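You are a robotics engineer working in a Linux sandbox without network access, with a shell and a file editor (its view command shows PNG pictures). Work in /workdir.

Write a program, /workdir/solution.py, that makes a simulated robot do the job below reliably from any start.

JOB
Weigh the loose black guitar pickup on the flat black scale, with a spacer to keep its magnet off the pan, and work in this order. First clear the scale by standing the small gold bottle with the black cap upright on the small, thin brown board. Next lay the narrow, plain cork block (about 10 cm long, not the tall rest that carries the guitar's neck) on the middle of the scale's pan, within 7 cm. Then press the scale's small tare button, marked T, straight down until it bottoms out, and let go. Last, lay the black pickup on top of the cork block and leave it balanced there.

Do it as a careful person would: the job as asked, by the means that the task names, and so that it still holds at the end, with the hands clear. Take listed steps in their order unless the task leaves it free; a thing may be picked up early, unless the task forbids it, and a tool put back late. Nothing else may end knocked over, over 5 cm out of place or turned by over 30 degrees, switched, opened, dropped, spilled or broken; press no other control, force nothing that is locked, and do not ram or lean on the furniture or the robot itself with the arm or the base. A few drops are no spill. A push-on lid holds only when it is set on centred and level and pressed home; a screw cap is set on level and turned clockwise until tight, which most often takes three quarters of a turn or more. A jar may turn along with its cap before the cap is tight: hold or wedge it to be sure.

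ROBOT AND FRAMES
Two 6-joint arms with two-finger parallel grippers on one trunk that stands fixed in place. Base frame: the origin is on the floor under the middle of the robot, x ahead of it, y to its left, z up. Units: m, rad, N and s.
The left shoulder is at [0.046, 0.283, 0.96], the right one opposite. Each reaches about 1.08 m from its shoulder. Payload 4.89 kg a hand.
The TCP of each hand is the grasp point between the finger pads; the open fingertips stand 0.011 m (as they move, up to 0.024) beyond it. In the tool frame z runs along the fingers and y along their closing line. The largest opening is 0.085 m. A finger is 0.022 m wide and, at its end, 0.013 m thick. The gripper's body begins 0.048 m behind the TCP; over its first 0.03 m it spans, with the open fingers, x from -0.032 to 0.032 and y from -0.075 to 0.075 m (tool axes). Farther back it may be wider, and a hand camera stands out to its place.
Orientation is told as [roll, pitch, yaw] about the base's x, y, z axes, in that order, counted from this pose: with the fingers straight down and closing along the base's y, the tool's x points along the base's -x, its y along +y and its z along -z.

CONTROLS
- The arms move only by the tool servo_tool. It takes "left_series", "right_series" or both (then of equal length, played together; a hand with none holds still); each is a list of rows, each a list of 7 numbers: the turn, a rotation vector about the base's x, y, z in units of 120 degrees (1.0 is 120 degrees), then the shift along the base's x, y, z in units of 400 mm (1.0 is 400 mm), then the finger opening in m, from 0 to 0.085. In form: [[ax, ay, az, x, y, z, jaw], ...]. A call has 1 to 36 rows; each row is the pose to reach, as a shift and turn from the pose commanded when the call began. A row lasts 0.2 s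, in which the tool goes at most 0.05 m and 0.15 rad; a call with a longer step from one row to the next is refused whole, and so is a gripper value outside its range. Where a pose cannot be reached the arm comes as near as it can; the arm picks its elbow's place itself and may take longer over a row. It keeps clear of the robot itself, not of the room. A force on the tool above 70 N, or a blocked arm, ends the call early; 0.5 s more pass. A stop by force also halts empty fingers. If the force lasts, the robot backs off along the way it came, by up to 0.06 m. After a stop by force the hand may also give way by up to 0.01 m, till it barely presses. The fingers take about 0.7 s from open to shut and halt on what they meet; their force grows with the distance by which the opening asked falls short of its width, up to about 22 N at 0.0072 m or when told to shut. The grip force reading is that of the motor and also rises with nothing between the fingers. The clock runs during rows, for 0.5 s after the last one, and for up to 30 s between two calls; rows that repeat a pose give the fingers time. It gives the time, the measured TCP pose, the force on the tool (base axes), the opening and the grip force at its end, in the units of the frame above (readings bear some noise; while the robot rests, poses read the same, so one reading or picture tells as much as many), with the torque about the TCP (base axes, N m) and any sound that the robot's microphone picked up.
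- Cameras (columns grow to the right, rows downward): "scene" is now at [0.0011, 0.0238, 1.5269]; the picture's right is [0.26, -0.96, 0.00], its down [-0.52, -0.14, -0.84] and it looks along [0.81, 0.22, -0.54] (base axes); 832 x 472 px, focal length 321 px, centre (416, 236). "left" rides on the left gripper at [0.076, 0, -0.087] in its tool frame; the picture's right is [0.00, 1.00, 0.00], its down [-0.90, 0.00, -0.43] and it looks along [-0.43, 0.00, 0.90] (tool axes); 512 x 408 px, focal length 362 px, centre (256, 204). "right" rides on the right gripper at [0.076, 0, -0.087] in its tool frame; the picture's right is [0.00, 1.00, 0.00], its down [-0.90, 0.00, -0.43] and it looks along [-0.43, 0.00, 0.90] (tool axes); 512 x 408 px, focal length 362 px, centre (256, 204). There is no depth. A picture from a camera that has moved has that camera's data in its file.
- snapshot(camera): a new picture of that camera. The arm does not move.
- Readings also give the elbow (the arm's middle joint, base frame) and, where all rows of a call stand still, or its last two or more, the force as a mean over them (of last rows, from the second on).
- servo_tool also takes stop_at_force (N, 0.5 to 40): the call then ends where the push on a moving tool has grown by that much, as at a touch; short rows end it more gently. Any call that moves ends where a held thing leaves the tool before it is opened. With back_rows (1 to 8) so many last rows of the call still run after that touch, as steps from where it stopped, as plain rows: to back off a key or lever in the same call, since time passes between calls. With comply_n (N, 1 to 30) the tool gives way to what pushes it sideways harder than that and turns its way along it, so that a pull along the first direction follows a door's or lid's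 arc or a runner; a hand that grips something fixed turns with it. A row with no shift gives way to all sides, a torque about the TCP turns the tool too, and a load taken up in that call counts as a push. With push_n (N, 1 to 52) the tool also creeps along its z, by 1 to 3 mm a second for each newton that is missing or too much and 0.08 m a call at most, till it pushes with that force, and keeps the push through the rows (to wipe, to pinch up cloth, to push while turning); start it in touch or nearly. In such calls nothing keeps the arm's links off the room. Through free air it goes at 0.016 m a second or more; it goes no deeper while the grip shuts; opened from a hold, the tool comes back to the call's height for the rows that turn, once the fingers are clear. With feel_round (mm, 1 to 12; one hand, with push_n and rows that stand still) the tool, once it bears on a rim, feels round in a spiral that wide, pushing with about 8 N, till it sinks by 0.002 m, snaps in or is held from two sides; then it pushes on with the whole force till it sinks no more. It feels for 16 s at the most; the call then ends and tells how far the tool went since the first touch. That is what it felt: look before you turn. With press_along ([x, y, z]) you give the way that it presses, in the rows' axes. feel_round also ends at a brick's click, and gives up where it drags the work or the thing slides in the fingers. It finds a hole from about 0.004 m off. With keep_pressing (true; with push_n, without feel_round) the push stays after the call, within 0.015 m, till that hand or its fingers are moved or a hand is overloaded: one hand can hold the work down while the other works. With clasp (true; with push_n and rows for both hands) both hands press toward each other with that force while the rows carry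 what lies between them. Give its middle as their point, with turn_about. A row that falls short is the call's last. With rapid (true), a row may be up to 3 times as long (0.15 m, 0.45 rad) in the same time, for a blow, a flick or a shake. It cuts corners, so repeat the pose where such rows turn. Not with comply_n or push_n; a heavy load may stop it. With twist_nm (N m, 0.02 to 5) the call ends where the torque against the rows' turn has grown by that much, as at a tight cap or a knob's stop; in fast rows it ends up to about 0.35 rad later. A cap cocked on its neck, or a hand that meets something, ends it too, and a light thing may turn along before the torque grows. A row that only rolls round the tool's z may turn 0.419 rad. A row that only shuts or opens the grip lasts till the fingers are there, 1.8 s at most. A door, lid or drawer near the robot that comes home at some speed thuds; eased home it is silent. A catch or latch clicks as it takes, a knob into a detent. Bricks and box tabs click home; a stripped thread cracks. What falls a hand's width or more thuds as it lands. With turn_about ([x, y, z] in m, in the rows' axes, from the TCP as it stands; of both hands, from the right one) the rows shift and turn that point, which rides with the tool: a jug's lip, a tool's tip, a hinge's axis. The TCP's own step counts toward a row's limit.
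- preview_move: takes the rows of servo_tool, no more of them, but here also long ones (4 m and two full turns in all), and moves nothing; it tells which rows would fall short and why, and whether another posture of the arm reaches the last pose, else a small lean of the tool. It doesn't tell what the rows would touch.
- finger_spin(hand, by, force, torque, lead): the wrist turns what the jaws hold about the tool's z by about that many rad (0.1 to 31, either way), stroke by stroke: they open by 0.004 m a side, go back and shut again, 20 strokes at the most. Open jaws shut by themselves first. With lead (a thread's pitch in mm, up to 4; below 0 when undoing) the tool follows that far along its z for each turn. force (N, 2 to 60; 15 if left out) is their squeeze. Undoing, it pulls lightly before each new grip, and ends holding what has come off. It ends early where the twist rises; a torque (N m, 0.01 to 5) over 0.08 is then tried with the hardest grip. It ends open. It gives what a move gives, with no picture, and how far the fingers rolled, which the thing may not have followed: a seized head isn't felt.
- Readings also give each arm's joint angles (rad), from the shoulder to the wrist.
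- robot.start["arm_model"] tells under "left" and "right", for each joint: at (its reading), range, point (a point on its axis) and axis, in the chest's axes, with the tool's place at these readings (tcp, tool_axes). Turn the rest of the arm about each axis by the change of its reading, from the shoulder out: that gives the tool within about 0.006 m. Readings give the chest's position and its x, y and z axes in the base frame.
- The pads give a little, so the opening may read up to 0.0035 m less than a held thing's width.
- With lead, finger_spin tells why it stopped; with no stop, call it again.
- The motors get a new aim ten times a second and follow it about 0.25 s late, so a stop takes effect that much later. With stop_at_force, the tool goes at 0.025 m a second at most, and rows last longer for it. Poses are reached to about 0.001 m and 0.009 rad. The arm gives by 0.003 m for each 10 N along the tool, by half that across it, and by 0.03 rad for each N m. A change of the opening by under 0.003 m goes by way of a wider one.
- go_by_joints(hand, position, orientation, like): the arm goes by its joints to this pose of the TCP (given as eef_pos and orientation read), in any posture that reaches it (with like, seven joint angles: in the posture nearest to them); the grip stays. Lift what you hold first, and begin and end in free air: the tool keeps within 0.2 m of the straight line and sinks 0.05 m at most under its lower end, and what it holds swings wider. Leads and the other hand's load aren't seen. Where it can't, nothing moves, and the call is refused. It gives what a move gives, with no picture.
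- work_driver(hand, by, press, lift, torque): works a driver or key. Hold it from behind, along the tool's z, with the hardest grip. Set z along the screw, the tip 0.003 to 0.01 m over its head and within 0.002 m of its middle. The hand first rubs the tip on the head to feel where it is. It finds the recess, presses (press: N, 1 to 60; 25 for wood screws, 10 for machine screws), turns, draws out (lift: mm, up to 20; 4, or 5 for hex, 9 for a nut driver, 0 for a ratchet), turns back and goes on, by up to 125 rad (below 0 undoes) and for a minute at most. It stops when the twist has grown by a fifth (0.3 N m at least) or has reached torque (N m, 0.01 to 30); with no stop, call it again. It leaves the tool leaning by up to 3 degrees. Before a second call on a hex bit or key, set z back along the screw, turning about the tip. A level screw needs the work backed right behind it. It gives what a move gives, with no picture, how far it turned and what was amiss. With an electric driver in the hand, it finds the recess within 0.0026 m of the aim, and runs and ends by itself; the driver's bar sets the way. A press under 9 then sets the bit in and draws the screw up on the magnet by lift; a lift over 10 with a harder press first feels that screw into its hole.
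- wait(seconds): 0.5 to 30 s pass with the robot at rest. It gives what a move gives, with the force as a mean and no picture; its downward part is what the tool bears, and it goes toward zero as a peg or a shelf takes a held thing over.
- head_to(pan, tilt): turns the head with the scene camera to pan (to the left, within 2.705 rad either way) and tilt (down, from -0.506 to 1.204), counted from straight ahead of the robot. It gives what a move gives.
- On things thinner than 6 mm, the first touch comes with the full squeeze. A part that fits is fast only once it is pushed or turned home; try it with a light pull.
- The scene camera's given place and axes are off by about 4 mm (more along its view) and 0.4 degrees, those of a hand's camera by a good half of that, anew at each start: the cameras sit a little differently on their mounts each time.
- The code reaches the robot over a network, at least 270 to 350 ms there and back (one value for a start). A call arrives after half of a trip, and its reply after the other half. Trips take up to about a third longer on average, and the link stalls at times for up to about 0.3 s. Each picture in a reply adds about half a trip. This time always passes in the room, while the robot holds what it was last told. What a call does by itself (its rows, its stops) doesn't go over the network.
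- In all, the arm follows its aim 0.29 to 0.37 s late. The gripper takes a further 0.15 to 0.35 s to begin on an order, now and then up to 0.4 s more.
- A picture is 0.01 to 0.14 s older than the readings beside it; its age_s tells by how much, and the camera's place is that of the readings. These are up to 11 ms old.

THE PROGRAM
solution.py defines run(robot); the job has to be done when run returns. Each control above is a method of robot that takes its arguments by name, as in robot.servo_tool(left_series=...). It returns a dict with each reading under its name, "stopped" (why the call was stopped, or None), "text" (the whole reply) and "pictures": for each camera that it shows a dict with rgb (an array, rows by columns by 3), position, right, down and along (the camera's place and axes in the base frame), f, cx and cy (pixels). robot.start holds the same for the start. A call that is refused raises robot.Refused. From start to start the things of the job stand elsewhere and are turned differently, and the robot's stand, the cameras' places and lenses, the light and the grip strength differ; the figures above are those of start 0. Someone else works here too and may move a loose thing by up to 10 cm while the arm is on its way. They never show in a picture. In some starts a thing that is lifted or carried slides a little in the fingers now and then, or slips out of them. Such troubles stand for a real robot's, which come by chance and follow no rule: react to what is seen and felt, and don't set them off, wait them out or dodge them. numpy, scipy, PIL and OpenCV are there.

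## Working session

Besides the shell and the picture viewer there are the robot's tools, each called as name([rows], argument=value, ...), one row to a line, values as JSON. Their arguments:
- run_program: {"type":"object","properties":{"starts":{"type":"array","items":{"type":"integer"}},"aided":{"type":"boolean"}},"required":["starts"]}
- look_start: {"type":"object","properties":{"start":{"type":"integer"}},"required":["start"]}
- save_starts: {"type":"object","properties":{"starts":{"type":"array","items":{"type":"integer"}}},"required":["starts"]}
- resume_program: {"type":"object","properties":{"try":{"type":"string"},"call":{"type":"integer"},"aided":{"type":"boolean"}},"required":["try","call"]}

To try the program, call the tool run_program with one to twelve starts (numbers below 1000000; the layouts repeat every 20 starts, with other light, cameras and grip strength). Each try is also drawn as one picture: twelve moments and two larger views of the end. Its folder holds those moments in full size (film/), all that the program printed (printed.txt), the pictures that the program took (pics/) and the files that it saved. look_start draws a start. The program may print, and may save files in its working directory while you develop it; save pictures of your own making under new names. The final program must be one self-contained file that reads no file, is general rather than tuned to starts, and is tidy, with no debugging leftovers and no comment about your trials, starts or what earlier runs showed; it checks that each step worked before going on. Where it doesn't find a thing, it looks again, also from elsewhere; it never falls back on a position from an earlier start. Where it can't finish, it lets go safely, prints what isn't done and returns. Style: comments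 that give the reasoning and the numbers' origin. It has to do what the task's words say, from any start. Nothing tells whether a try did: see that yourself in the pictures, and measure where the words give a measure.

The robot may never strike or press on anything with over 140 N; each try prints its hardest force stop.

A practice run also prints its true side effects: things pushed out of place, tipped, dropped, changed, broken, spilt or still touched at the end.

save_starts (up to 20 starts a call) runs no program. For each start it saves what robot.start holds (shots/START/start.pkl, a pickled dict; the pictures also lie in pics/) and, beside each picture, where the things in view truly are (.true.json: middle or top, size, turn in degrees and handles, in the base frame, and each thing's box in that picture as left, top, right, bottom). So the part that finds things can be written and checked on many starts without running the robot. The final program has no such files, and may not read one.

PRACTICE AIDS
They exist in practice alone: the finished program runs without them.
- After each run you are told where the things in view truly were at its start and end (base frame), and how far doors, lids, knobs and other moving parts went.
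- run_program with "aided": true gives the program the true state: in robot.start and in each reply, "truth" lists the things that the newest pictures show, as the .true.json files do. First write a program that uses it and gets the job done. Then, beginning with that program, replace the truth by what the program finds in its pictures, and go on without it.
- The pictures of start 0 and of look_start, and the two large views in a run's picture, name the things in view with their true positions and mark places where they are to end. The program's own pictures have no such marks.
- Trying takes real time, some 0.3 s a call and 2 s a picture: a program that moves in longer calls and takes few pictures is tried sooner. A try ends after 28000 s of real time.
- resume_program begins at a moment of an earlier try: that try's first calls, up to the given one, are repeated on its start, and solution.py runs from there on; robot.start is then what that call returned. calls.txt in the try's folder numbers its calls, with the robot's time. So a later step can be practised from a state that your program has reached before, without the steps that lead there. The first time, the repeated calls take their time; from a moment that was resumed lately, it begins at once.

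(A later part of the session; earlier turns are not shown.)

View /workdir/dev/m1.png

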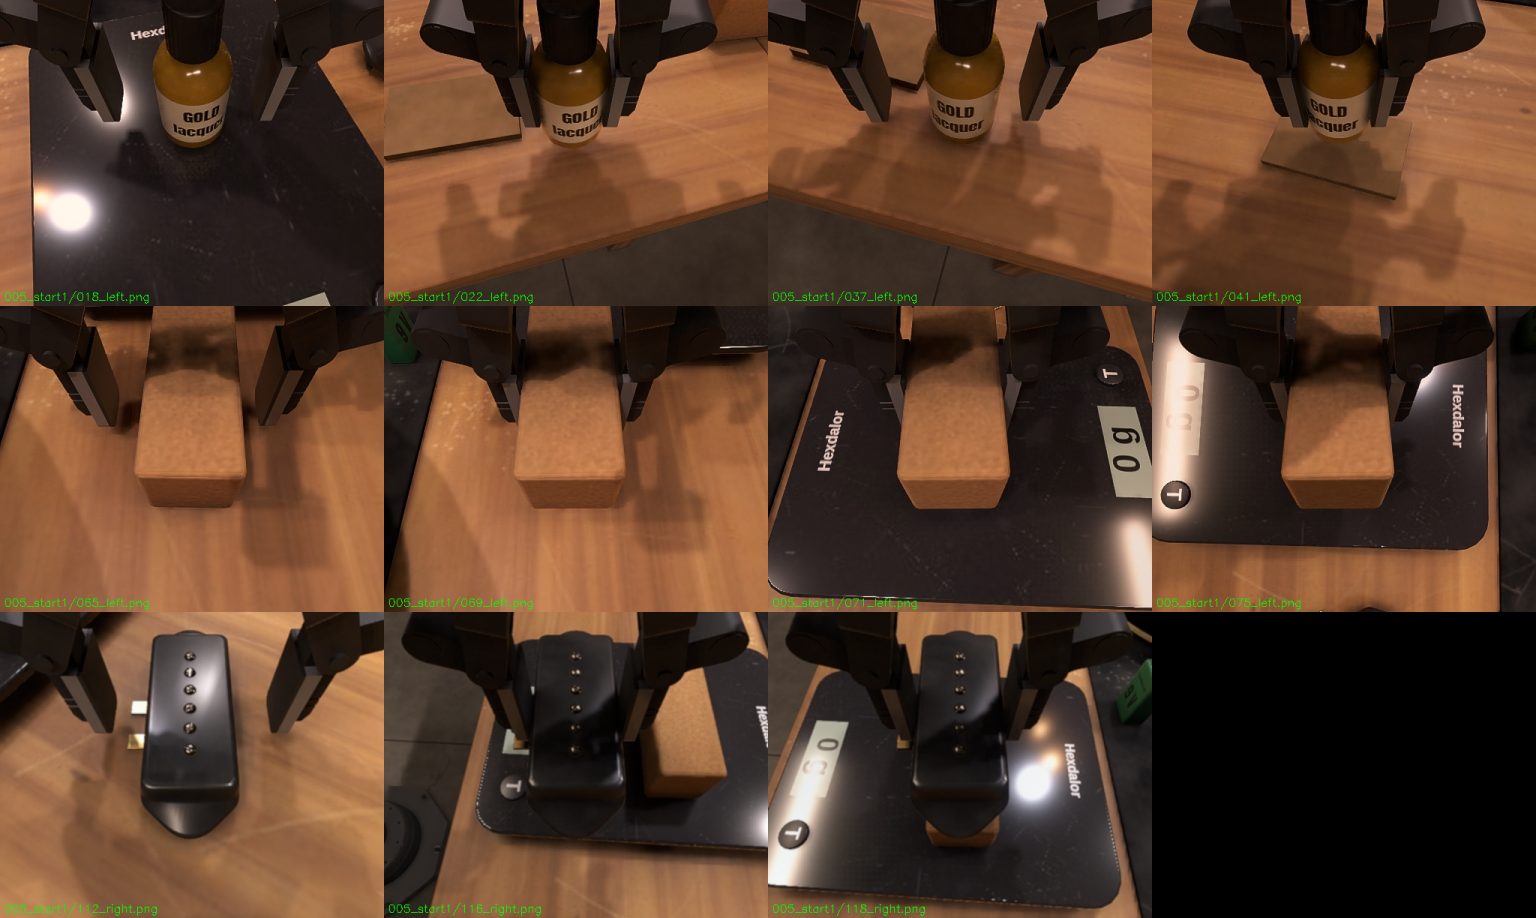

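run_program(starts=[2,3,4,5,7,8,9,10,12,13,17,18], aided=true)

```text
start 2: the program ran to its end; ended at 179 s after 79 calls; force stops 0; side effects: none; picture: runs/006_start2/film.png
truly, at the start (base frame, m): gold touch-up bottle middle [0.778, -0.1, 0.909], turned -90.0 degrees; fibreboard offcut middle [0.728, 0.48, 0.863], turned 31.0 degrees; cork block middle [0.789, 0.073, 0.879], turned -86.0 degrees; parts scale pan top [0.778, -0.1, 0.878], turned -90.0 degrees; parts scale tare button middle [0.674, -0.155, 0.879], slid to -0.0 (shut 0.0, open 0.002); black spare pickup middle [0.735, -0.292, 0.87], turned -151.0 degrees; gold touch-up bottle cap middle [0.778, -0.1, 0.94], turned -90.0 degrees; parts scale middle [0.76, -0.1, 0.869], turned -90.0 degrees
truly, at the end (base frame, m): gold touch-up bottle middle [0.729, 0.482, 0.897], turned -76.0 degrees; fibreboard offcut middle [0.728, 0.48, 0.863], turned 31.0 degrees; cork block middle [0.781, -0.098, 0.897], turned -90.0 degrees; parts scale pan top [0.778, -0.1, 0.878], turned -90.0 degrees; parts scale tare button middle [0.674, -0.155, 0.879], slid to -0.0 (shut 0.0, open 0.002); black spare pickup middle [0.774, -0.102, 0.926], turned -87.0 degrees; gold touch-up bottle cap middle [0.729, 0.482, 0.928], turned -76.0 degrees
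truly, parts that move: parts scale tare button slides from 0 (shut) to 2 (open) mm: -0 at the start, -0 to 2 on the way, -0 at the end; pickup selector switch turns from -22 (shut) to 22 (open) degrees: -0 at the start, -0 to -0 on the way, -0 at the end; tailpiece turns from 0 (shut) to 110 (open) degrees: -0 at the start, -0 to -0 on the way, -0 at the end; top tool chest drawer slides from 0 (shut) to 375 (open) mm: 0 at the start, 0 to 0 on the way, 0 at the end; neck volume knob turns from 0 (shut) to 300 (open) degrees: 0 at the start, 0 to 0 on the way, 0 at the end; second tool chest drawer slides from 0 (shut) to 375 (open) mm: 0 at the start, 0 to 0 on the way, 0 at the end
Done: bottle on the board, cork on the pan, scale tared, pickup on the cork.

start 3: the program ran to its end; ended at 159 s after 73 calls; force stops 0; side effects: none; picture: runs/006_start3/film.png
truly, at the start (base frame, m): gold touch-up bottle middle [0.778, -0.05, 0.909], turned -90.0 degrees; fibreboard offcut middle [0.678, 0.397, 0.863], turned -139.0 degrees; cork block middle [0.665, 0.107, 0.879], turned -168.0 degrees; parts scale pan top [0.778, -0.05, 0.878], turned -90.0 degrees; parts scale tare button middle [0.674, -0.105, 0.879], slid to -0.0 (shut 0.0, open 0.002); black spare pickup middle [0.707, -0.308, 0.87], turned 84.0 degrees; gold touch-up bottle cap middle [0.778, -0.05, 0.94], turned -90.0 degrees
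truly, at the end (base frame, m): gold touch-up bottle middle [0.679, 0.4, 0.897], turned -90.0 degrees; fibreboard offcut middle [0.678, 0.397, 0.863], turned -139.0 degrees; cork block middle [0.775, -0.049, 0.897], turned -90.0 degrees; parts scale pan top [0.778, -0.05, 0.878], turned -90.0 degrees; black spare pickup middle [0.781, -0.053, 0.926], turned 89.0 degrees; gold touch-up bottle cap middle [0.679, 0.4, 0.928], turned -90.0 degrees
truly, parts that move: parts scale tare button slides from 0 (shut) to 2 (open) mm: -0 at the start, -0 to 1.8 on the way, -0 at the end; pickup selector switch turns from -22 (shut) to 22 (open) degrees: -0 at the start, -0 to -0 on the way, -0 at the end; bass thumbwheel turns from 0 (shut) to 360 (open) degrees: 0 at the start, 0 to 0 on the way, 0 at the end; tailpiece turns from 0 (shut) to 110 (open) degrees: -0 at the start, -0 to -0 on the way, -0 at the end; top tool chest drawer slides from 0 (shut) to 375 (open) mm: 0 at the start, 0 to 0 on the way, 0 at the end; second tool chest drawer slides from 0 (shut) to 375 (open) mm: 0 at the start, 0 to 0 on the way, 0 at the end; third tool chest drawer slides from 0 (shut) to 375 (open) mm: 0 at the start, 0 to 0 on the way, 0 at the end
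Done: bottle on the board, cork on the pan, scale tared, pickup on the cork.

start 4: the program ran to its end; ended at 170 s after 74 calls; force stops 0; side effects: none; picture: runs/006_start4/film.png
truly, at the start (base frame, m): gold touch-up bottle middle [0.778, -0.05, 0.909], turned -90.0 degrees; fibreboard offcut middle [0.72, 0.499, 0.863], turned 180.0 degrees; cork block middle [0.742, 0.327, 0.879], turned -120.0 degrees; parts scale pan top [0.778, -0.05, 0.878], turned -90.0 degrees; parts scale tare button middle [0.674, -0.105, 0.879], slid to -0.0 (shut 0.0, open 0.002); black spare pickup middle [0.703, -0.372, 0.87], turned -156.0 degrees; gold touch-up bottle cap middle [0.778, -0.05, 0.94], turned -90.0 degrees; parts scale middle [0.76, -0.05, 0.869], turned -90.0 degrees
truly, at the end (base frame, m): gold touch-up bottle middle [0.72, 0.498, 0.897], turned -76.0 degrees; fibreboard offcut middle [0.72, 0.499, 0.863], turned 180.0 degrees; cork block middle [0.779, -0.047, 0.897], turned -90.0 degrees; parts scale pan top [0.778, -0.05, 0.878], turned -90.0 degrees; parts scale tare button middle [0.674, -0.105, 0.879], slid to -0.0 (shut 0.0, open 0.002); black spare pickup middle [0.772, -0.044, 0.926], turned -89.0 degrees; gold touch-up bottle cap middle [0.72, 0.498, 0.928], turned -76.0 degrees
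truly, parts that move: parts scale tare button slides from 0 (shut) to 2 (open) mm: -0 at the start, -0 to 2 on the way, -0 at the end; pickup selector switch turns from -22 (shut) to 22 (open) degrees: -0 at the start, -0 to -0 on the way, -0 at the end; bass thumbwheel turns from 0 (shut) to 360 (open) degrees: 0 at the start, 0 to 0 on the way, 0 at the end; tailpiece turns from 0 (shut) to 110 (open) degrees: -0 at the start, -0 to -0 on the way, -0 at the end; top tool chest drawer slides from 0 (shut) to 375 (open) mm: 0 at the start, 0 to 0 on the way, 0 at the end; second tool chest drawer slides from 0 (shut) to 375 (open) mm: 0 at the start, 0 to 0 on the way, 0 at the end; soldering station switch turns from -20 (shut) to 20 (open) degrees: -20 at the start, -20 to -20 on the way, -20 at the end; heat dial turns from 0 (shut) to 180 (open) degrees: 0 at the start, 0 to 0 on the way, 0 at the end
Done: bottle on the board, cork on the pan, scale tared, pickup on the cork.

start 5: the program ran to its end; ended at 192 s after 85 calls; force stops 0; side effects: none; picture: runs/006_start5/film.png
truly, at the start (base frame, m): gold touch-up bottle middle [0.728, -0.05, 0.909], turned -90.0 degrees; fibreboard offcut middle [0.637, 0.359, 0.863], turned -14.0 degrees; cork block middle [0.743, 0.085, 0.879], turned 161.0 degrees; parts scale pan top [0.728, -0.05, 0.878], turned -90.0 degrees; parts scale tare button middle [0.624, -0.105, 0.879], slid to -0.0 (shut 0.0, open 0.002); black spare pickup middle [0.767, -0.239, 0.87], turned -28.0 degrees; gold touch-up bottle cap middle [0.728, -0.05, 0.94], turned -90.0 degrees; parts scale middle [0.71, -0.05, 0.869], turned -90.0 degrees; green battery middle [0.86, 0.015, 0.887], turned -90.0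 degrees
truly, at the end (base frame, m): gold touch-up bottle middle [0.642, 0.359, 0.897], turned -77.0 degrees; fibreboard offcut middle [0.637, 0.359, 0.863], turned -14.0 degrees; cork block middle [0.727, -0.05, 0.897], turned 90.0 degrees; parts scale pan top [0.728, -0.05, 0.878], turned -90.0 degrees; parts scale tare button middle [0.624, -0.105, 0.879], slid to -0.0 (shut 0.0, open 0.002); black spare pickup middle [0.719, -0.055, 0.926], turned -89.0 degrees; gold touch-up bottle cap middle [0.642, 0.359, 0.928], turned -77.0 degrees
truly, parts that move: parts scale tare button slides from 0 (shut) to 2 (open) mm: -0 at the start, -0 to 1.9 on the way, -0 at the end; pickup selector switch turns from -22 (shut) to 22 (open) degrees: -0 at the start, -0 to -0 on the way, -0 at the end; tailpiece turns from 0 (shut) to 110 (open) degrees: -0 at the start, -0 to -0 on the way, -0 at the end; top tool chest drawer slides from 0 (shut) to 375 (open) mm: 0 at the start, 0 to 0 on the way, 0 at the end; neck volume knob turns from 0 (shut) to 300 (open) degrees: 0 at the start, 0 to 0 on the way, 0 at the end; second tool chest drawer slides from 0 (shut) to 375 (open) mm: 0 at the start, 0 to 0 on the way, 0 at the end; soldering station switch turns from -20 (shut) to 20 (open) degrees: -20 at the start, -20 to -20 on the way, -20 at the end
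Done: bottle on the board, cork on the pan, scale tared, pickup on the cork.

start 7: the program ran to its end; ended at 167 s after 73 calls; force stops 0; side effects: none; picture: runs/006_start7/film.png
truly, at the start (base frame, m): gold touch-up bottle middle [0.778, -0.05, 0.909], turned -90.0 degrees; fibreboard offcut middle [0.813, 0.265, 0.863], turned -120.0 degrees; cork block middle [0.67, 0.11, 0.879], turned 121.0 degrees; parts scale pan top [0.778, -0.05, 0.878], turned -90.0 degrees; parts scale tare button middle [0.674, -0.105, 0.879], slid to -0.0 (shut 0.0, open 0.002); black spare pickup middle [0.771, -0.437, 0.87], turned -177.0 degrees; gold touch-up bottle cap middle [0.778, -0.05, 0.94], turned -90.0 degrees; parts scale middle [0.76, -0.05, 0.869], turned -90.0 degrees
truly, at the end (base frame, m): gold touch-up bottle middle [0.813, 0.264, 0.897], turned -76.0 degrees; fibreboard offcut middle [0.813, 0.265, 0.863], turned -120.0 degrees; cork block middle [0.783, -0.053, 0.897], turned 90.0 degrees; parts scale pan top [0.778, -0.05, 0.878], turned -90.0 degrees; black spare pickup middle [0.784, -0.054, 0.926], turned -90.0 degrees; gold touch-up bottle cap middle [0.813, 0.264, 0.928], turned -76.0 degrees
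truly, parts that move: parts scale tare button slides from 0 (shut) to 2 (open) mm: -0 at the start, -0 to 1.9 on the way, -0 at the end; pickup selector switch turns from -22 (shut) to 22 (open) degrees: -0 at the start, -0 to -0 on the way, -0 at the end; tailpiece turns from 0 (shut) to 110 (open) degrees: -0 at the start, -0 to -0 on the way, -0 at the end; top tool chest drawer slides from 0 (shut) to 375 (open) mm: 0 at the start, 0 to 0 on the way, 0 at the end; neck volume knob turns from 0 (shut) to 300 (open) degrees: 0 at the start, 0 to 0 on the way, 0 at the end; second tool chest drawer slides from 0 (shut) to 375 (open) mm: 0 at the start, 0 to 0 on the way, 0 at the end; soldering station switch turns from -20 (shut) to 20 (open) degrees: -20 at the start, -20 to -20 on the way, -20 at the end; heat dial turns from 0 (shut) to 180 (open) degrees: 0 at the start, 0 to 0 on the way, 0 at the end
Done: bottle on the board, cork on the pan, scale tared, pickup on the cork.

start 8: the program ran to its end; ended at 158 s after 73 calls; force stops 0; side effects: none; picture: runs/006_start8/film.png
truly, at the start (base frame, m): gold touch-up bottle middle [0.778, 0.0, 0.909], turned -90.0 degrees; fibreboard offcut middle [0.805, 0.311, 0.863], turned -3.0 degrees; cork block middle [0.776, 0.186, 0.879], turned -1.0 degrees; parts scale pan top [0.778, 0.0, 0.878], turned -90.0 degrees; parts scale tare button middle [0.674, -0.055, 0.879], slid to -0.0 (shut 0.0, open 0.002); black spare pickup middle [0.808, -0.336, 0.87], turned 57.0 degrees; gold touch-up bottle cap middle [0.778, 0.0, 0.94], turned -90.0 degrees
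truly, at the end (base frame, m): gold touch-up bottle middle [0.807, 0.314, 0.897], turned -85.0 degrees; fibreboard offcut middle [0.805, 0.311, 0.863], turned -3.0 degrees; cork block middle [0.783, 0.006, 0.897], turned -89.0 degrees; parts scale pan top [0.778, 0.0, 0.878], turned -90.0 degrees; black spare pickup middle [0.788, 0.007, 0.926], turned 91.0 degrees; gold touch-up bottle cap middle [0.807, 0.314, 0.928], turned -85.0 degrees
truly, parts that move: parts scale tare button slides from 0 (shut) to 2 (open) mm: -0 at the start, -0 to 2 on the way, -0 at the end; pickup selector switch turns from -22 (shut) to 22 (open) degrees: -0 at the start, -0 to -0 on the way, -0 at the end; tailpiece turns from 0 (shut) to 110 (open) degrees: -0 at the start, -0 to -0 on the way, -0 at the end; top tool chest drawer slides from 0 (shut) to 375 (open) mm: 0 at the start, 0 to 0 on the way, 0 at the end; second tool chest drawer slides from 0 (shut) to 375 (open) mm: 0 at the start, 0 to 0 on the way, 0 at the end; spare pot's shaft turns from 0 (shut) to 300 (open) degrees: 0 at the start, 0 to 0 on the way, 0 at the end; soldering station switch turns from -20 (shut) to 20 (open) degrees: -20 at the start, -20 to -20 on the way, -20 at the end; heat dial turns from 0 (shut) to 180 (open) degrees: 0 at the start, 0 to 0 on the way, 0 at the end
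Done: bottle on the board, cork on the pan, scale tared, pickup on the cork.

start 9: the program ran to its end; ended at 165 s after 72 calls; force stops 0; side effects: none; picture: runs/006_start9/film.png
truly, at the start (base frame, m): gold touch-up bottle middle [0.778, -0.1, 0.909], turned -90.0 degrees; fibreboard offcut middle [0.718, 0.185, 0.863], turned -169.0 degrees; cork block middle [0.709, 0.072, 0.879], turned -37.0 degrees; parts scale pan top [0.778, -0.1, 0.878], turned -90.0 degrees; parts scale tare button middle [0.674, -0.155, 0.879], slid to -0.0 (shut 0.0, open 0.002); black spare pickup middle [0.691, -0.433, 0.87], turned -80.0 degrees; gold touch-up bottle cap middle [0.778, -0.1, 0.94], turned -90.0 degrees; parts scale middle [0.76, -0.1, 0.869], turned -90.0 degrees
truly, at the end (base frame, m): gold touch-up bottle middle [0.718, 0.188, 0.897], turned -88.0 degrees; fibreboard offcut middle [0.718, 0.185, 0.863], turned -169.0 degrees; cork block middle [0.78, -0.097, 0.897], turned -90.0 degrees; parts scale pan top [0.778, -0.1, 0.878], turned -90.0 degrees; black spare pickup middle [0.775, -0.096, 0.926], turned -89.0 degrees; gold touch-up bottle cap middle [0.718, 0.188, 0.928], turned -88.0 degrees
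truly, parts that move: parts scale tare button slides from 0 (shut) to 2 (open) mm: -0 at the start, -0 to 1.9 on the way, -0 at the end; pickup selector switch turns from -22 (shut) to 22 (open) degrees: -0 at the start, -0 to -0 on the way, -0 at the end; tailpiece turns from 0 (shut) to 110 (open) degrees: -0 at the start, -0 to -0 on the way, -0 at the end; top tool chest drawer slides from 0 (shut) to 375 (open) mm: 0 at the start, 0 to 0 on the way, 0 at the end; neck volume knob turns from 0 (shut) to 300 (open) degrees: 0 at the start, 0 to 0 on the way, 0 at the end; second tool chest drawer slides from 0 (shut) to 375 (open) mm: 0 at the start, 0 to 0 on the way, 0 at the end; third tool chest drawer slides from 0 (shut) to 375 (open) mm: 0 at the start, 0 to 0 on the way, 0 at the end
Done: bottle on the board, cork on the pan, scale tared, pickup on the cork.

start 10: the program ran to its end; ended at 182 s after 79 calls; force stops 0; side effects: none; picture: runs/006_start10/film.png
truly, at the start (base frame, m): gold touch-up bottle middle [0.828, -0.05, 0.909], turned -90.0 degrees; fibreboard offcut middle [0.73, 0.465, 0.863], turned -129.0 degrees; cork block middle [0.761, 0.114, 0.879], turned 179.0 degrees; parts scale pan top [0.828, -0.05, 0.878], turned -90.0 degrees; parts scale tare button middle [0.724, -0.105, 0.879], slid to -0.0 (shut 0.0, open 0.002); black spare pickup middle [0.782, -0.467, 0.87], turned -11.0 degrees; gold touch-up bottle cap middle [0.828, -0.05, 0.94], turned -90.0 degrees; parts scale middle [0.81, -0.05, 0.869], turned -90.0 degrees
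truly, at the end (base frame, m): gold touch-up bottle middle [0.731, 0.466, 0.897], turned -80.0 degrees; fibreboard offcut middle [0.73, 0.465, 0.863], turned -129.0 degrees; cork block middle [0.829, -0.052, 0.897], turned -90.0 degrees; parts scale pan top [0.828, -0.05, 0.878], turned -90.0 degrees; parts scale tare button middle [0.724, -0.105, 0.879], slid to -0.0 (shut 0.0, open 0.002); black spare pickup middle [0.831, -0.048, 0.926], turned 90.0 degrees; gold touch-up bottle cap middle [0.731, 0.466, 0.928], turned -80.0 degrees
truly, parts that move: parts scale tare button slides from 0 (shut) to 2 (open) mm: -0 at the start, -0 to 2 on the way, -0 at the end; pickup selector switch turns from -22 (shut) to 22 (open) degrees: -0 at the start, -0 to -0 on the way, -0 at the end; tailpiece turns from 0 (shut) to 110 (open) degrees: -0 at the start, -0 to -0 on the way, -0 at the end; top tool chest drawer slides from 0 (shut) to 375 (open) mm: 0 at the start, 0 to 0 on the way, 0 at the end; second tool chest drawer slides from 0 (shut) to 375 (open) mm: 0 at the start, 0 to 0 on the way, 0 at the end; spare pot's shaft turns from 0 (shut) to 300 (open) degrees: 0 at the start, 0 to 0 on the way, 0 at the end
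Done: bottle on the board, cork on the pan, scale tared, pickup on the cork.

start 12: the program ran to its end; ended at 169 s after 77 calls; force stops 0; side effects: none; picture: runs/006_start12/film.png
truly, at the start (base frame, m): gold touch-up bottle middle [0.778, 0.0, 0.909], turned -90.0 degrees; fibreboard offcut middle [0.821, 0.492, 0.863], turned -6.0 degrees; cork block middle [0.829, 0.345, 0.879], turned 83.0 degrees; parts scale pan top [0.778, 0.0, 0.878], turned -90.0 degrees; parts scale tare button middle [0.674, -0.055, 0.879], slid to -0.0 (shut 0.0, open 0.002); black spare pickup middle [0.758, -0.146, 0.87], turned 6.0 degrees; gold touch-up bottle cap middle [0.778, 0.0, 0.94], turned -90.0 degrees
truly, at the end (base frame, m): gold touch-up bottle middle [0.824, 0.494, 0.897], turned -81.0 degrees; fibreboard offcut middle [0.821, 0.492, 0.863], turned -6.0 degrees; cork block middle [0.774, -0.003, 0.897], turned 90.0 degrees; parts scale pan top [0.778, 0.0, 0.878], turned -90.0 degrees; black spare pickup middle [0.774, -0.003, 0.926], turned 89.0 degrees; gold touch-up bottle cap middle [0.824, 0.494, 0.928], turned -81.0 degrees
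truly, parts that move: parts scale tare button slides from 0 (shut) to 2 (open) mm: -0 at the start, -0 to 2 on the way, -0 at the end; pickup selector switch turns from -22 (shut) to 22 (open) degrees: -0 at the start, -0 to -0 on the way, -0 at the end; tailpiece turns from 0 (shut) to 110 (open) degrees: -0 at the start, -0 to -0 on the way, -0 at the end; top tool chest drawer slides from 0 (shut) to 375 (open) mm: 0 at the start, 0 to 0 on the way, 0 at the end; neck tone knob turns from 0 (shut) to 300 (open) degrees: 0 at the start, 0 to 0 on the way, 0 at the end; second tool chest drawer slides from 0 (shut) to 375 (open) mm: 0 at the start, 0 to 0 on the way, 0 at the end; third tool chest drawer slides from 0 (shut) to 375 (open) mm: 0 at the start, 0 to 0 on the way, 0 at the end
Done: bottle on the board, cork on the pan, scale tared, pickup on the cork.

start 13: the program ran to its end; ended at 173 s after 73 calls; force stops 0; side effects: none; picture: runs/006_start13/film.png
truly, at the start (base frame, m): gold touch-up bottle middle [0.778, 0.0, 0.909], turned -90.0 degrees; fibreboard offcut middle [0.731, 0.391, 0.863], turned 64.0 degrees; cork block middle [0.845, 0.158, 0.879], turned -82.0 degrees; parts scale pan top [0.778, 0.0, 0.878], turned -90.0 degrees; parts scale tare button middle [0.674, -0.055, 0.879], slid to -0.0 (shut 0.0, open 0.002); black spare pickup middle [0.676, -0.466, 0.87], turned 19.0 degrees; gold touch-up bottle cap middle [0.778, 0.0, 0.94], turned -90.0 degrees
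truly, at the end (base frame, m): gold touch-up bottle middle [0.731, 0.393, 0.897], turned -75.0 degrees; fibreboard offcut middle [0.731, 0.391, 0.863], turned 64.0 degrees; cork block middle [0.782, 0.005, 0.897], turned -90.0 degrees; parts scale pan top [0.778, 0.0, 0.878], turned -90.0 degrees; black spare pickup middle [0.786, 0.006, 0.926], turned 90.0 degrees; gold touch-up bottle cap middle [0.731, 0.393, 0.928], turned -75.0 degrees
truly, parts that move: parts scale tare button slides from 0 (shut) to 2 (open) mm: -0 at the start, -0 to 1.8 on the way, -0 at the end; pickup selector switch turns from -22 (shut) to 22 (open) degrees: -0 at the start, -0 to -0 on the way, -0 at the end; tailpiece turns from 0 (shut) to 110 (open) degrees: -0 at the start, -0 to -0 on the way, -0 at the end; top tool chest drawer slides from 0 (shut) to 375 (open) mm: 0 at the start, 0 to 0 on the way, 0 at the end; neck volume knob turns from 0 (shut) to 300 (open) degrees: 0 at the start, 0 to 0 on the way, 0 at the end; neck tone knob turns from 0 (shut) to 300 (open) degrees: 0 at the start, 0 to 0 on the way, 0 at the end; second tool chest drawer slides from 0 (shut) to 375 (open) mm: 0 at the start, 0 to 0 on the way, 0 at the end
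Done: bottle on the board, cork on the pan, scale tared, pickup on the cork.

start 17: the program ran to its end; ended at 202 s after 91 calls; force stops 0; side effects: none; picture: runs/006_start17/film.png
truly, at the start (base frame, m): gold touch-up bottle middle [0.728, 0.0, 0.909], turned -90.0 degrees; fibreboard offcut middle [0.755, 0.548, 0.863], turned -52.0 degrees; cork block middle [0.631, 0.261, 0.879], turned 141.0 degrees; parts scale pan top [0.728, 0.0, 0.878], turned -90.0 degrees; parts scale tare button middle [0.624, -0.055, 0.879], slid to -0.0 (shut 0.0, open 0.002); black spare pickup middle [0.705, -0.444, 0.87], turned -112.0 degrees; gold touch-up bottle cap middle [0.728, 0.0, 0.94], turned -90.0 degrees; parts scale middle [0.71, 0.0, 0.869], turned -90.0 degrees
truly, at the end (base frame, m): gold touch-up bottle middle [0.755, 0.547, 0.897], turned -85.0 degrees; fibreboard offcut middle [0.755, 0.548, 0.863], turned -52.0 degrees; cork block middle [0.729, 0.0, 0.897], turned 90.0 degrees; parts scale pan top [0.728, 0.0, 0.878], turned -90.0 degrees; black spare pickup middle [0.721, 0.0, 0.926], turned -90.0 degrees; gold touch-up bottle cap middle [0.755, 0.547, 0.928], turned -85.0 degrees
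truly, parts that move: parts scale tare button slides from 0 (shut) to 2 (open) mm: -0 at the start, -0 to 2 on the way, -0 at the end; pickup selector switch turns from -22 (shut) to 22 (open) degrees: -0 at the start, -0 to -0 on the way, -0 at the end; bass thumbwheel turns from 0 (shut) to 360 (open) degrees: 0 at the start, 0 to 0 on the way, 0 at the end; tailpiece turns from 0 (shut) to 110 (open) degrees: -0 at the start, -0 to -0 on the way, -0 at the end; top tool chest drawer slides from 0 (shut) to 375 (open) mm: 0 at the start, 0 to 0 on the way, 0 at the end; second tool chest drawer slides from 0 (shut) to 375 (open) mm: 0 at the start, 0 to 0 on the way, 0 at the end; spare pot's shaft turns from 0 (shut) to 300 (open) degrees: 0 at the start, 0 to 0 on the way, 0 at the end; heat dial turns from 0 (shut) to 180 (open) degrees: 0 at the start, 0 to 0 on the way, 0 at the end
Done: bottle on the board, cork on the pan, scale tared, pickup on the cork.

start 18: the program ran to its end; ended at 174 s after 75 calls; force stops 0; side effects: none; picture: runs/006_start18/film.png
truly, at the start (base frame, m): gold touch-up bottle middle [0.728, -0.05, 0.909], turned -90.0 degrees; fibreboard offcut middle [0.668, 0.292, 0.863], turned 14.0 degrees; cork block middle [0.729, 0.4, 0.879], turned -155.0 degrees; parts scale pan top [0.728, -0.05, 0.878], turned -90.0 degrees; parts scale tare button middle [0.624, -0.105, 0.879], slid to -0.0 (shut 0.0, open 0.002); black spare pickup middle [0.612, -0.478, 0.87], turned -107.0 degrees; gold touch-up bottle cap middle [0.728, -0.05, 0.94], turned -90.0 degrees; parts scale middle [0.71, -0.05, 0.869], turned -90.0 degrees
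truly, at the end (base frame, m): gold touch-up bottle middle [0.672, 0.286, 0.897], turned -95.0 degrees; fibreboard offcut middle [0.668, 0.292, 0.863], turned 14.0 degrees; cork block middle [0.734, -0.058, 0.897], turned -90.0 degrees; parts scale pan top [0.728, -0.05, 0.878], turned -90.0 degrees; parts scale tare button middle [0.624, -0.105, 0.879], slid to -0.0 (shut 0.0, open 0.002); black spare pickup middle [0.731, -0.065, 0.926], turned -89.0 degrees; gold touch-up bottle cap middle [0.672, 0.286, 0.928], turned -95.0 degrees
truly, parts that move: parts scale tare button slides from 0 (shut) to 2 (open) mm: -0 at the start, -0 to 2 on the way, -0 at the end; pickup selector switch turns from -22 (shut) to 22 (open) degrees: -0 at the start, -0 to -0 on the way, -0 at the end; tailpiece turns from 0 (shut) to 110 (open) degrees: -0 at the start, -0 to -0 on the way, -0 at the end; bass thumbwheel turns from 0 (shut) to 360 (open) degrees: 0 at the start, 0 to 0 on the way, 0 at the end; top tool chest drawer slides from 0 (shut) to 375 (open) mm: 0 at the start, 0 to 0 on the way, 0 at the end; neck volume knob turns from 0 (shut) to 300 (open) degrees: 0 at the start, 0 to 0 on the way, 0 at the end; second tool chest drawer slides from 0 (shut) to 375 (open) mm: 0 at the start, 0 to 0 on the way, 0 at the end; heat dial turns from 0 (shut) to 180 (open) degrees: 0 at the start, 0 to 0 on the way, 0 at the end
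Done: bottle on the board, cork on the pan, scale tared, pickup on the cork.
```

```bash
cd /workdir; grep -v "truth\|see #" runs/006_start5/log.txt | cut -c1-150 | sed -n 1,200p; grep -c "DROP" runs/006_*/log.txt | tr '\n' ' '; grep -h '!!' runs/006_*/log.txt | cut -c1-250
```

```text
  #1 use/park/travel l 2.5 8 [0.497 0.498 1.152] [-0. -0.  0.] w 0.0849 [-3.  -2.2  2. ] F1  
  #2 survey/look_at/travel r 4.5 5 [ 0.629 -0.051  1.198] [-0.  0.  0.] w 0.0853 [ 1.  -0.6 -2.2] F0  
  #4 survey/look_at/travel r 11.9 9 [ 0.628 -0.349  1.202] [0. 0. 0.] w 0.0853 [-2.5  0.1 -0.6] F1  
  #6 use/park/travel r 15.9 7 [ 0.502 -0.502  1.148] [0. 0. 0.] w 0.0853 [-0.4 -2.1 -2.6] F1  
  #7 survey/look_at/travel l 18.3 7 [0.634 0.351 1.196] [0. 0. 0.] w 0.0849 [-1.  -1.1 -2.3] F1  
  #9 bring/look_at/travel l 23.3 12 [ 0.702 -0.046  1.062] [0. 0. 0.] w 0.0849 [-1.7  3.3 -0.6] F1  
GRASP bottle left [ 0.727 -0.05   0.911] [-15.   0.] 0.062 0.03 to [0.637 0.359 0.866]
  #11 transfer/grasp/travel l 27.5 4 [ 0.727 -0.054  0.991] [  0.   0. -15.] w 0.0623 [-1.1 -0.3  0.1] F1  
  #13 bring/transfer/grasp l 32.9 10 [ 0.727 -0.048  0.91 ] [  0.  -0. -15.] w 0.0623 [ 0.   1.1 -0.8] F1  
  #14 transfer/grasp/fingers l 35.0 2 [ 0.727 -0.049  0.91 ] [  0.  -0. -15.] w 0.0307 [ 0.   0.9 -0.7] F0  
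  grasped True
  #16 bring/transfer/carry l 42.2 27 [0.627 0.299 0.919] [ 0. -0. -3.] w 0.0307 [-1.2 -0.6  0.5] F2  
    hold #17 True [ 0.001  0.    -0.004] bottle(0.626 0.299 0.923 y30 t0 s0.59 v1.0 e2)
  #18 bring/transfer/carry l 45.1 6 [0.639 0.36  0.918] [ 0. -0. -3.] w 0.0307 [-0.3  0.5 -0. ] F2  
    hold #19 True [ 0.001  0.    -0.004] bottle(0.638 0.360 0.922 y30 t0 s0.59 v1.0 e3)
  #20 bring/transfer/set_down l 48.1 7 [0.64  0.359 0.898] [ 0. -0. -3.] w 0.0307 [ 1.1 -0.5 10.9] F2 stopped in row 6 (left hand): the force on the t
  #21 transfer/set_down/fingers l 49.9 2 [0.64  0.359 0.898] [ 0. -0. -3.] w 0.0368 [-0.1  0.   0. ] F0  
  #22 transfer/set_down/fingers l 51.7 2 [0.64  0.359 0.898] [ 0. -0. -3.] w 0.0549 [-0.1  0.   0. ] F1  
  #23 bring/transfer/set_down l 53.7 5 [0.64  0.36  0.968] [ 0. -0. -3.] w 0.0549 [0.  1.2 0.4] F1  
  #24 bring/look_at/travel l 55.5 4 [0.616 0.356 1.058] [ 0.  0. -0.] w 0.0853 [-2.6 -1.5 -1.5] F0  
  #26 bring/look_at/travel l 61.2 9 [0.718 0.085 1.064] [-0. -0.  0.] w 0.0853 [-6.2  0.3  3. ] F1  
GRASP cork left [0.743 0.085 0.904] [-17.   0.] 0.066 0.93 to [ 0.726 -0.051  0.878]
  #28 transfer/grasp/travel l 65.8 6 [0.746 0.084 0.935] [  0.   0. -17.] w 0.0661 [-2.8 -0.5 -0.3] F1  
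  #30 bring/transfer/grasp l 69.1 5 [0.744 0.085 0.905] [  0.  -0. -17.] w 0.0661 [-1.7 -0.4  0.3] F1  
  #31 transfer/grasp/fingers l 71.7 2 [0.744 0.085 0.905] [ -0.  -0. -17.] w 0.0362 [-1.7 -0.5  0.5] F1  
  grasped True
  #33 bring/transfer/carry l 74.0 3 [0.744 0.085 0.936] [ -0.  -0. -17.] w 0.0362 [-1.6 -0.3  1.4] F1  
    hold #34 True [0.001 0.    0.026] cork(0.743 0.086 0.910 y-17 t0 s0.64 v1.0 e7)
  #35 bring/transfer/carry l 78.9 16 [ 0.728 -0.051  0.942] [  0.  -0. -90.] w 0.0362 [0.2 0.1 0.4] F1  
    hold #36 True [0.001 0.    0.026] cork(0.728 -0.050 0.916 y-90 t0 s0.64 v1.0 e7)
  #37 bring/transfer/set_down l 81.3 8 [ 0.727 -0.051  0.93 ] [ -0.   0. -90.] w 0.0362 [-0.1  0.2 30.8] F3 stopped in row 4 (left hand): the force on
  #38 transfer/set_down/fingers l 83.1 2 [ 0.727 -0.051  0.93 ] [ -0.   0. -90.] w 0.042 [ 0.  -0.1  0. ] F1  
  #39 transfer/set_down/fingers l 84.9 2 [ 0.727 -0.051  0.93 ] [ -0.   0. -90.] w 0.0606 [ 0.  -0.1  0. ] F0  
  #40 bring/transfer/set_down l 86.9 5 [ 0.725 -0.051  1.   ] [  0.   0. -90.] w 0.0606 [-2.4  0.3  0.3] F1  
  #41 bring/look_at/travel l 90.7 14 [ 0.708 -0.05   1.059] [ 0. -0.  0.] w 0.0852 [-0.9  0.5 -0.7] F1  
  #43 tare/look_at/travel l 94.5 3 [ 0.649 -0.051  1.059] [-0. -0. -0.] w 0.0852 [-0.2  0.2 -1.4] F1  
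  #45 tare/travel l 99.0 5 [ 0.626 -0.107  0.943] [0. 0. 1.] w 0.0852 [-0.3  0.1 -2.1] F1  
  #46 tare/fingers l 101.5 2 [ 0.626 -0.107  0.943] [0. 0. 1.] w 0.0 [-0.2  0.1 -2. ] F1  
  #47 tare l 103.0 2 [ 0.624 -0.105  0.916] [-0.  0.  1.] w 0.0 [-1.8  2.1 -1.6] F0  
  #48 tare l 107.3 18 [ 0.626 -0.108  0.902] [-0.  0.  1.] w 0.0 [-1.3  0.7 16.7] F3 stopped in row 17 (left hand): the force on the tool changed by a
  #49 tare l 109.1 4 [ 0.625 -0.107  0.944] [-0.  0.  1.] w 0.0 [-0.6 -0.5  0.4] F1  
  #50 tare/look_at/travel l 111.1 5 [ 0.645 -0.046  1.056] [ 0. -0.  0.] w 0.0852 [-2.4  4.3 -3.7] F1  
TARE True
  #52 use/park/travel l 117.7 16 [0.505 0.498 1.156] [-0.  0.  0.] w 0.0852 [2.2 1.9 2.3] F1  
  #53 bring/look_at/travel r 121.0 11 [ 0.75  -0.234  1.058] [0. 0. 0.] w 0.0853 [ 2.9 -1.3 -4.5] F1  
GRASP pickup right [ 0.767 -0.237  0.887] [-28.   0.] 0.07 0.2 to [ 0.725 -0.052  0.916]
  #55 transfer/grasp/travel r 125.5 8 [ 0.764 -0.238  0.919] [  0.   0. -28.] w 0.0703 [-0.5 -2.3 -5.1] F0  
  #57 bring/transfer/grasp r 128.7 5 [ 0.767 -0.236  0.889] [  0.   0. -27.] w 0.0703 [-0.2 -1.9 -2.8] F1  
  #58 transfer/grasp/fingers r 130.7 2 [ 0.767 -0.236  0.89 ] [  0.   0. -27.] w 0.0406 [-0.1 -1.8 -2.5] F0  
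  grasped True
  #60 bring/transfer/carry r 134.2 18 [ 0.681 -0.19   0.929] [ -0.  -0. -59.] w 0.0 [  14.6 -101.8  -32.8] F0 stopped in row 10 (right hand): the held
NATURAL DROP pickup
    hold #61 False [0.   0.   0.02] pickup(0.681 -0.190 0.909 y121 t0 s0.79 v1.0 e74!!)
  #62 bring/transfer/set_down r 136.8 5 [ 0.68  -0.189  0.998] [ -0.  -0. -59.] w 0.0 [-1.1  1.1 -1.3] F1  
  #63 bring/look_at/travel r 139.8 10 [ 0.66  -0.191  1.061] [ 0. -0. -0.] w 0.0847 [-1.1  0.8 -0.5] F1  
  #65 bring/look_at/travel r 145.4 3 [ 0.706 -0.235  1.059] [ 0.  0. -0.] w 0.0847 [-1.3 -0.5 -1.2] F1  
GRASP pickup right [ 0.726 -0.234  0.887] [-41.   0.] 0.07 0.24 to [ 0.723 -0.051  0.916]
  #67 transfer/grasp/travel r 150.6 9 [ 0.728 -0.231  0.92 ] [  0.   0. -41.] w 0.07 [ 0.9  1.8 -0.8] F1  
  #69 bring/transfer/grasp r 153.8 5 [ 0.724 -0.232  0.887] [  0.   0. -40.] w 0.07 [ 0.6  1.  -0.8] F1  
  #70 transfer/grasp/fingers r 156.0 2 [ 0.724 -0.232  0.887] [  0.   0. -40.] w 0.0407 [ 0.7  1.1 -0.5] F1  
  grasped True
  #72 bring/transfer/carry r 161.1 17 [ 0.672 -0.082  0.96 ] [  0.   0. -89.] w 0.0407 [ 0.2 -0.8  0.3] F2  
    hold #73 True [0.    0.    0.017] pickup(0.672 -0.082 0.943 y91 t0 s0.79 v1.0 e4)
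  #74 bring/transfer/carry r 164.6 9 [ 0.723 -0.051  0.965] [ -0.   0. -89.] w 0.0407 [ 0.6 -0.6  1.3] F1  
    hold #75 True [0.    0.    0.017] pickup(0.723 -0.051 0.947 y91 t0 s0.79 v1.0 e3)
  #76 bring/transfer/set_down r 167.7 15 [ 0.724 -0.052  0.946] [  0.   0. -89.] w 0.0407 [ 1.2 -1.  65.1] F1 stopped in row 5 (right hand): the force
  #77 transfer/set_down/fingers r 169.5 2 [ 0.723 -0.052  0.946] [  0.   0. -89.] w 0.0466 [-1.  -0.2 -0.1] F0  
  #78 transfer/set_down/fingers r 171.3 2 [ 0.723 -0.052  0.946] [  0.   0. -89.] w 0.0648 [-1.  -0.2 -0.2] F0  
  #79 bring/transfer/set_down r 173.3 5 [ 0.721 -0.052  1.017] [ -0.  -0. -89.] w 0.0648 [-2.4 -0.6  0.8] F0  
  #80 bring/look_at/travel r 176.9 13 [ 0.704 -0.051  1.057] [0. 0. 0.] w 0.0853 [-1.3  0.1 -1.8] F1  
  #82 use/park/travel r 184.4 14 [ 0.499 -0.5    1.15 ] [ 0. -0.  0.] w 0.0853 [-2.6 -0.4 -1.9] F1  
  #83 look_at/travel l 186.8 7 [0.621 0.357 1.062] [0. 0. 0.] w 0.0852 [3.7 0.7 4.3] F1  
  #85 clear_hands/park/travel l 191.5 7 [0.498 0.502 1.15 ] [ 0. -0. -0.] w 0.0852 [1.7 2.4 4. ] F0  
END [] strip 0.5720000000000002 0.8360000000000004 cpu 34
runs/006_start10/log.txt:0 runs/006_start12/log.txt:0 runs/006_start13/log.txt:0 runs/006_start17/log.txt:1 runs/006_start18/log.txt:0 runs/006_start2/log.txt:0 runs/006_start3/log.txt:0 runs/006_start4/log.txt:0 runs/006_start5/log.txt:1 runs/006_start7/log.txt:0 runs/006_start8/log.txt:0 runs/006_start9/log.txt:0     hold #67 False [0.001 0.    0.017] pickup(0.662 -0.378 0.888 y75 t0 s0.70 v1.0 e74!!)
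    hold #61 False [0.   0.   0.02] pickup(0.681 -0.190 0.909 y121 t0 s0.79 v1.0 e74!!)
```

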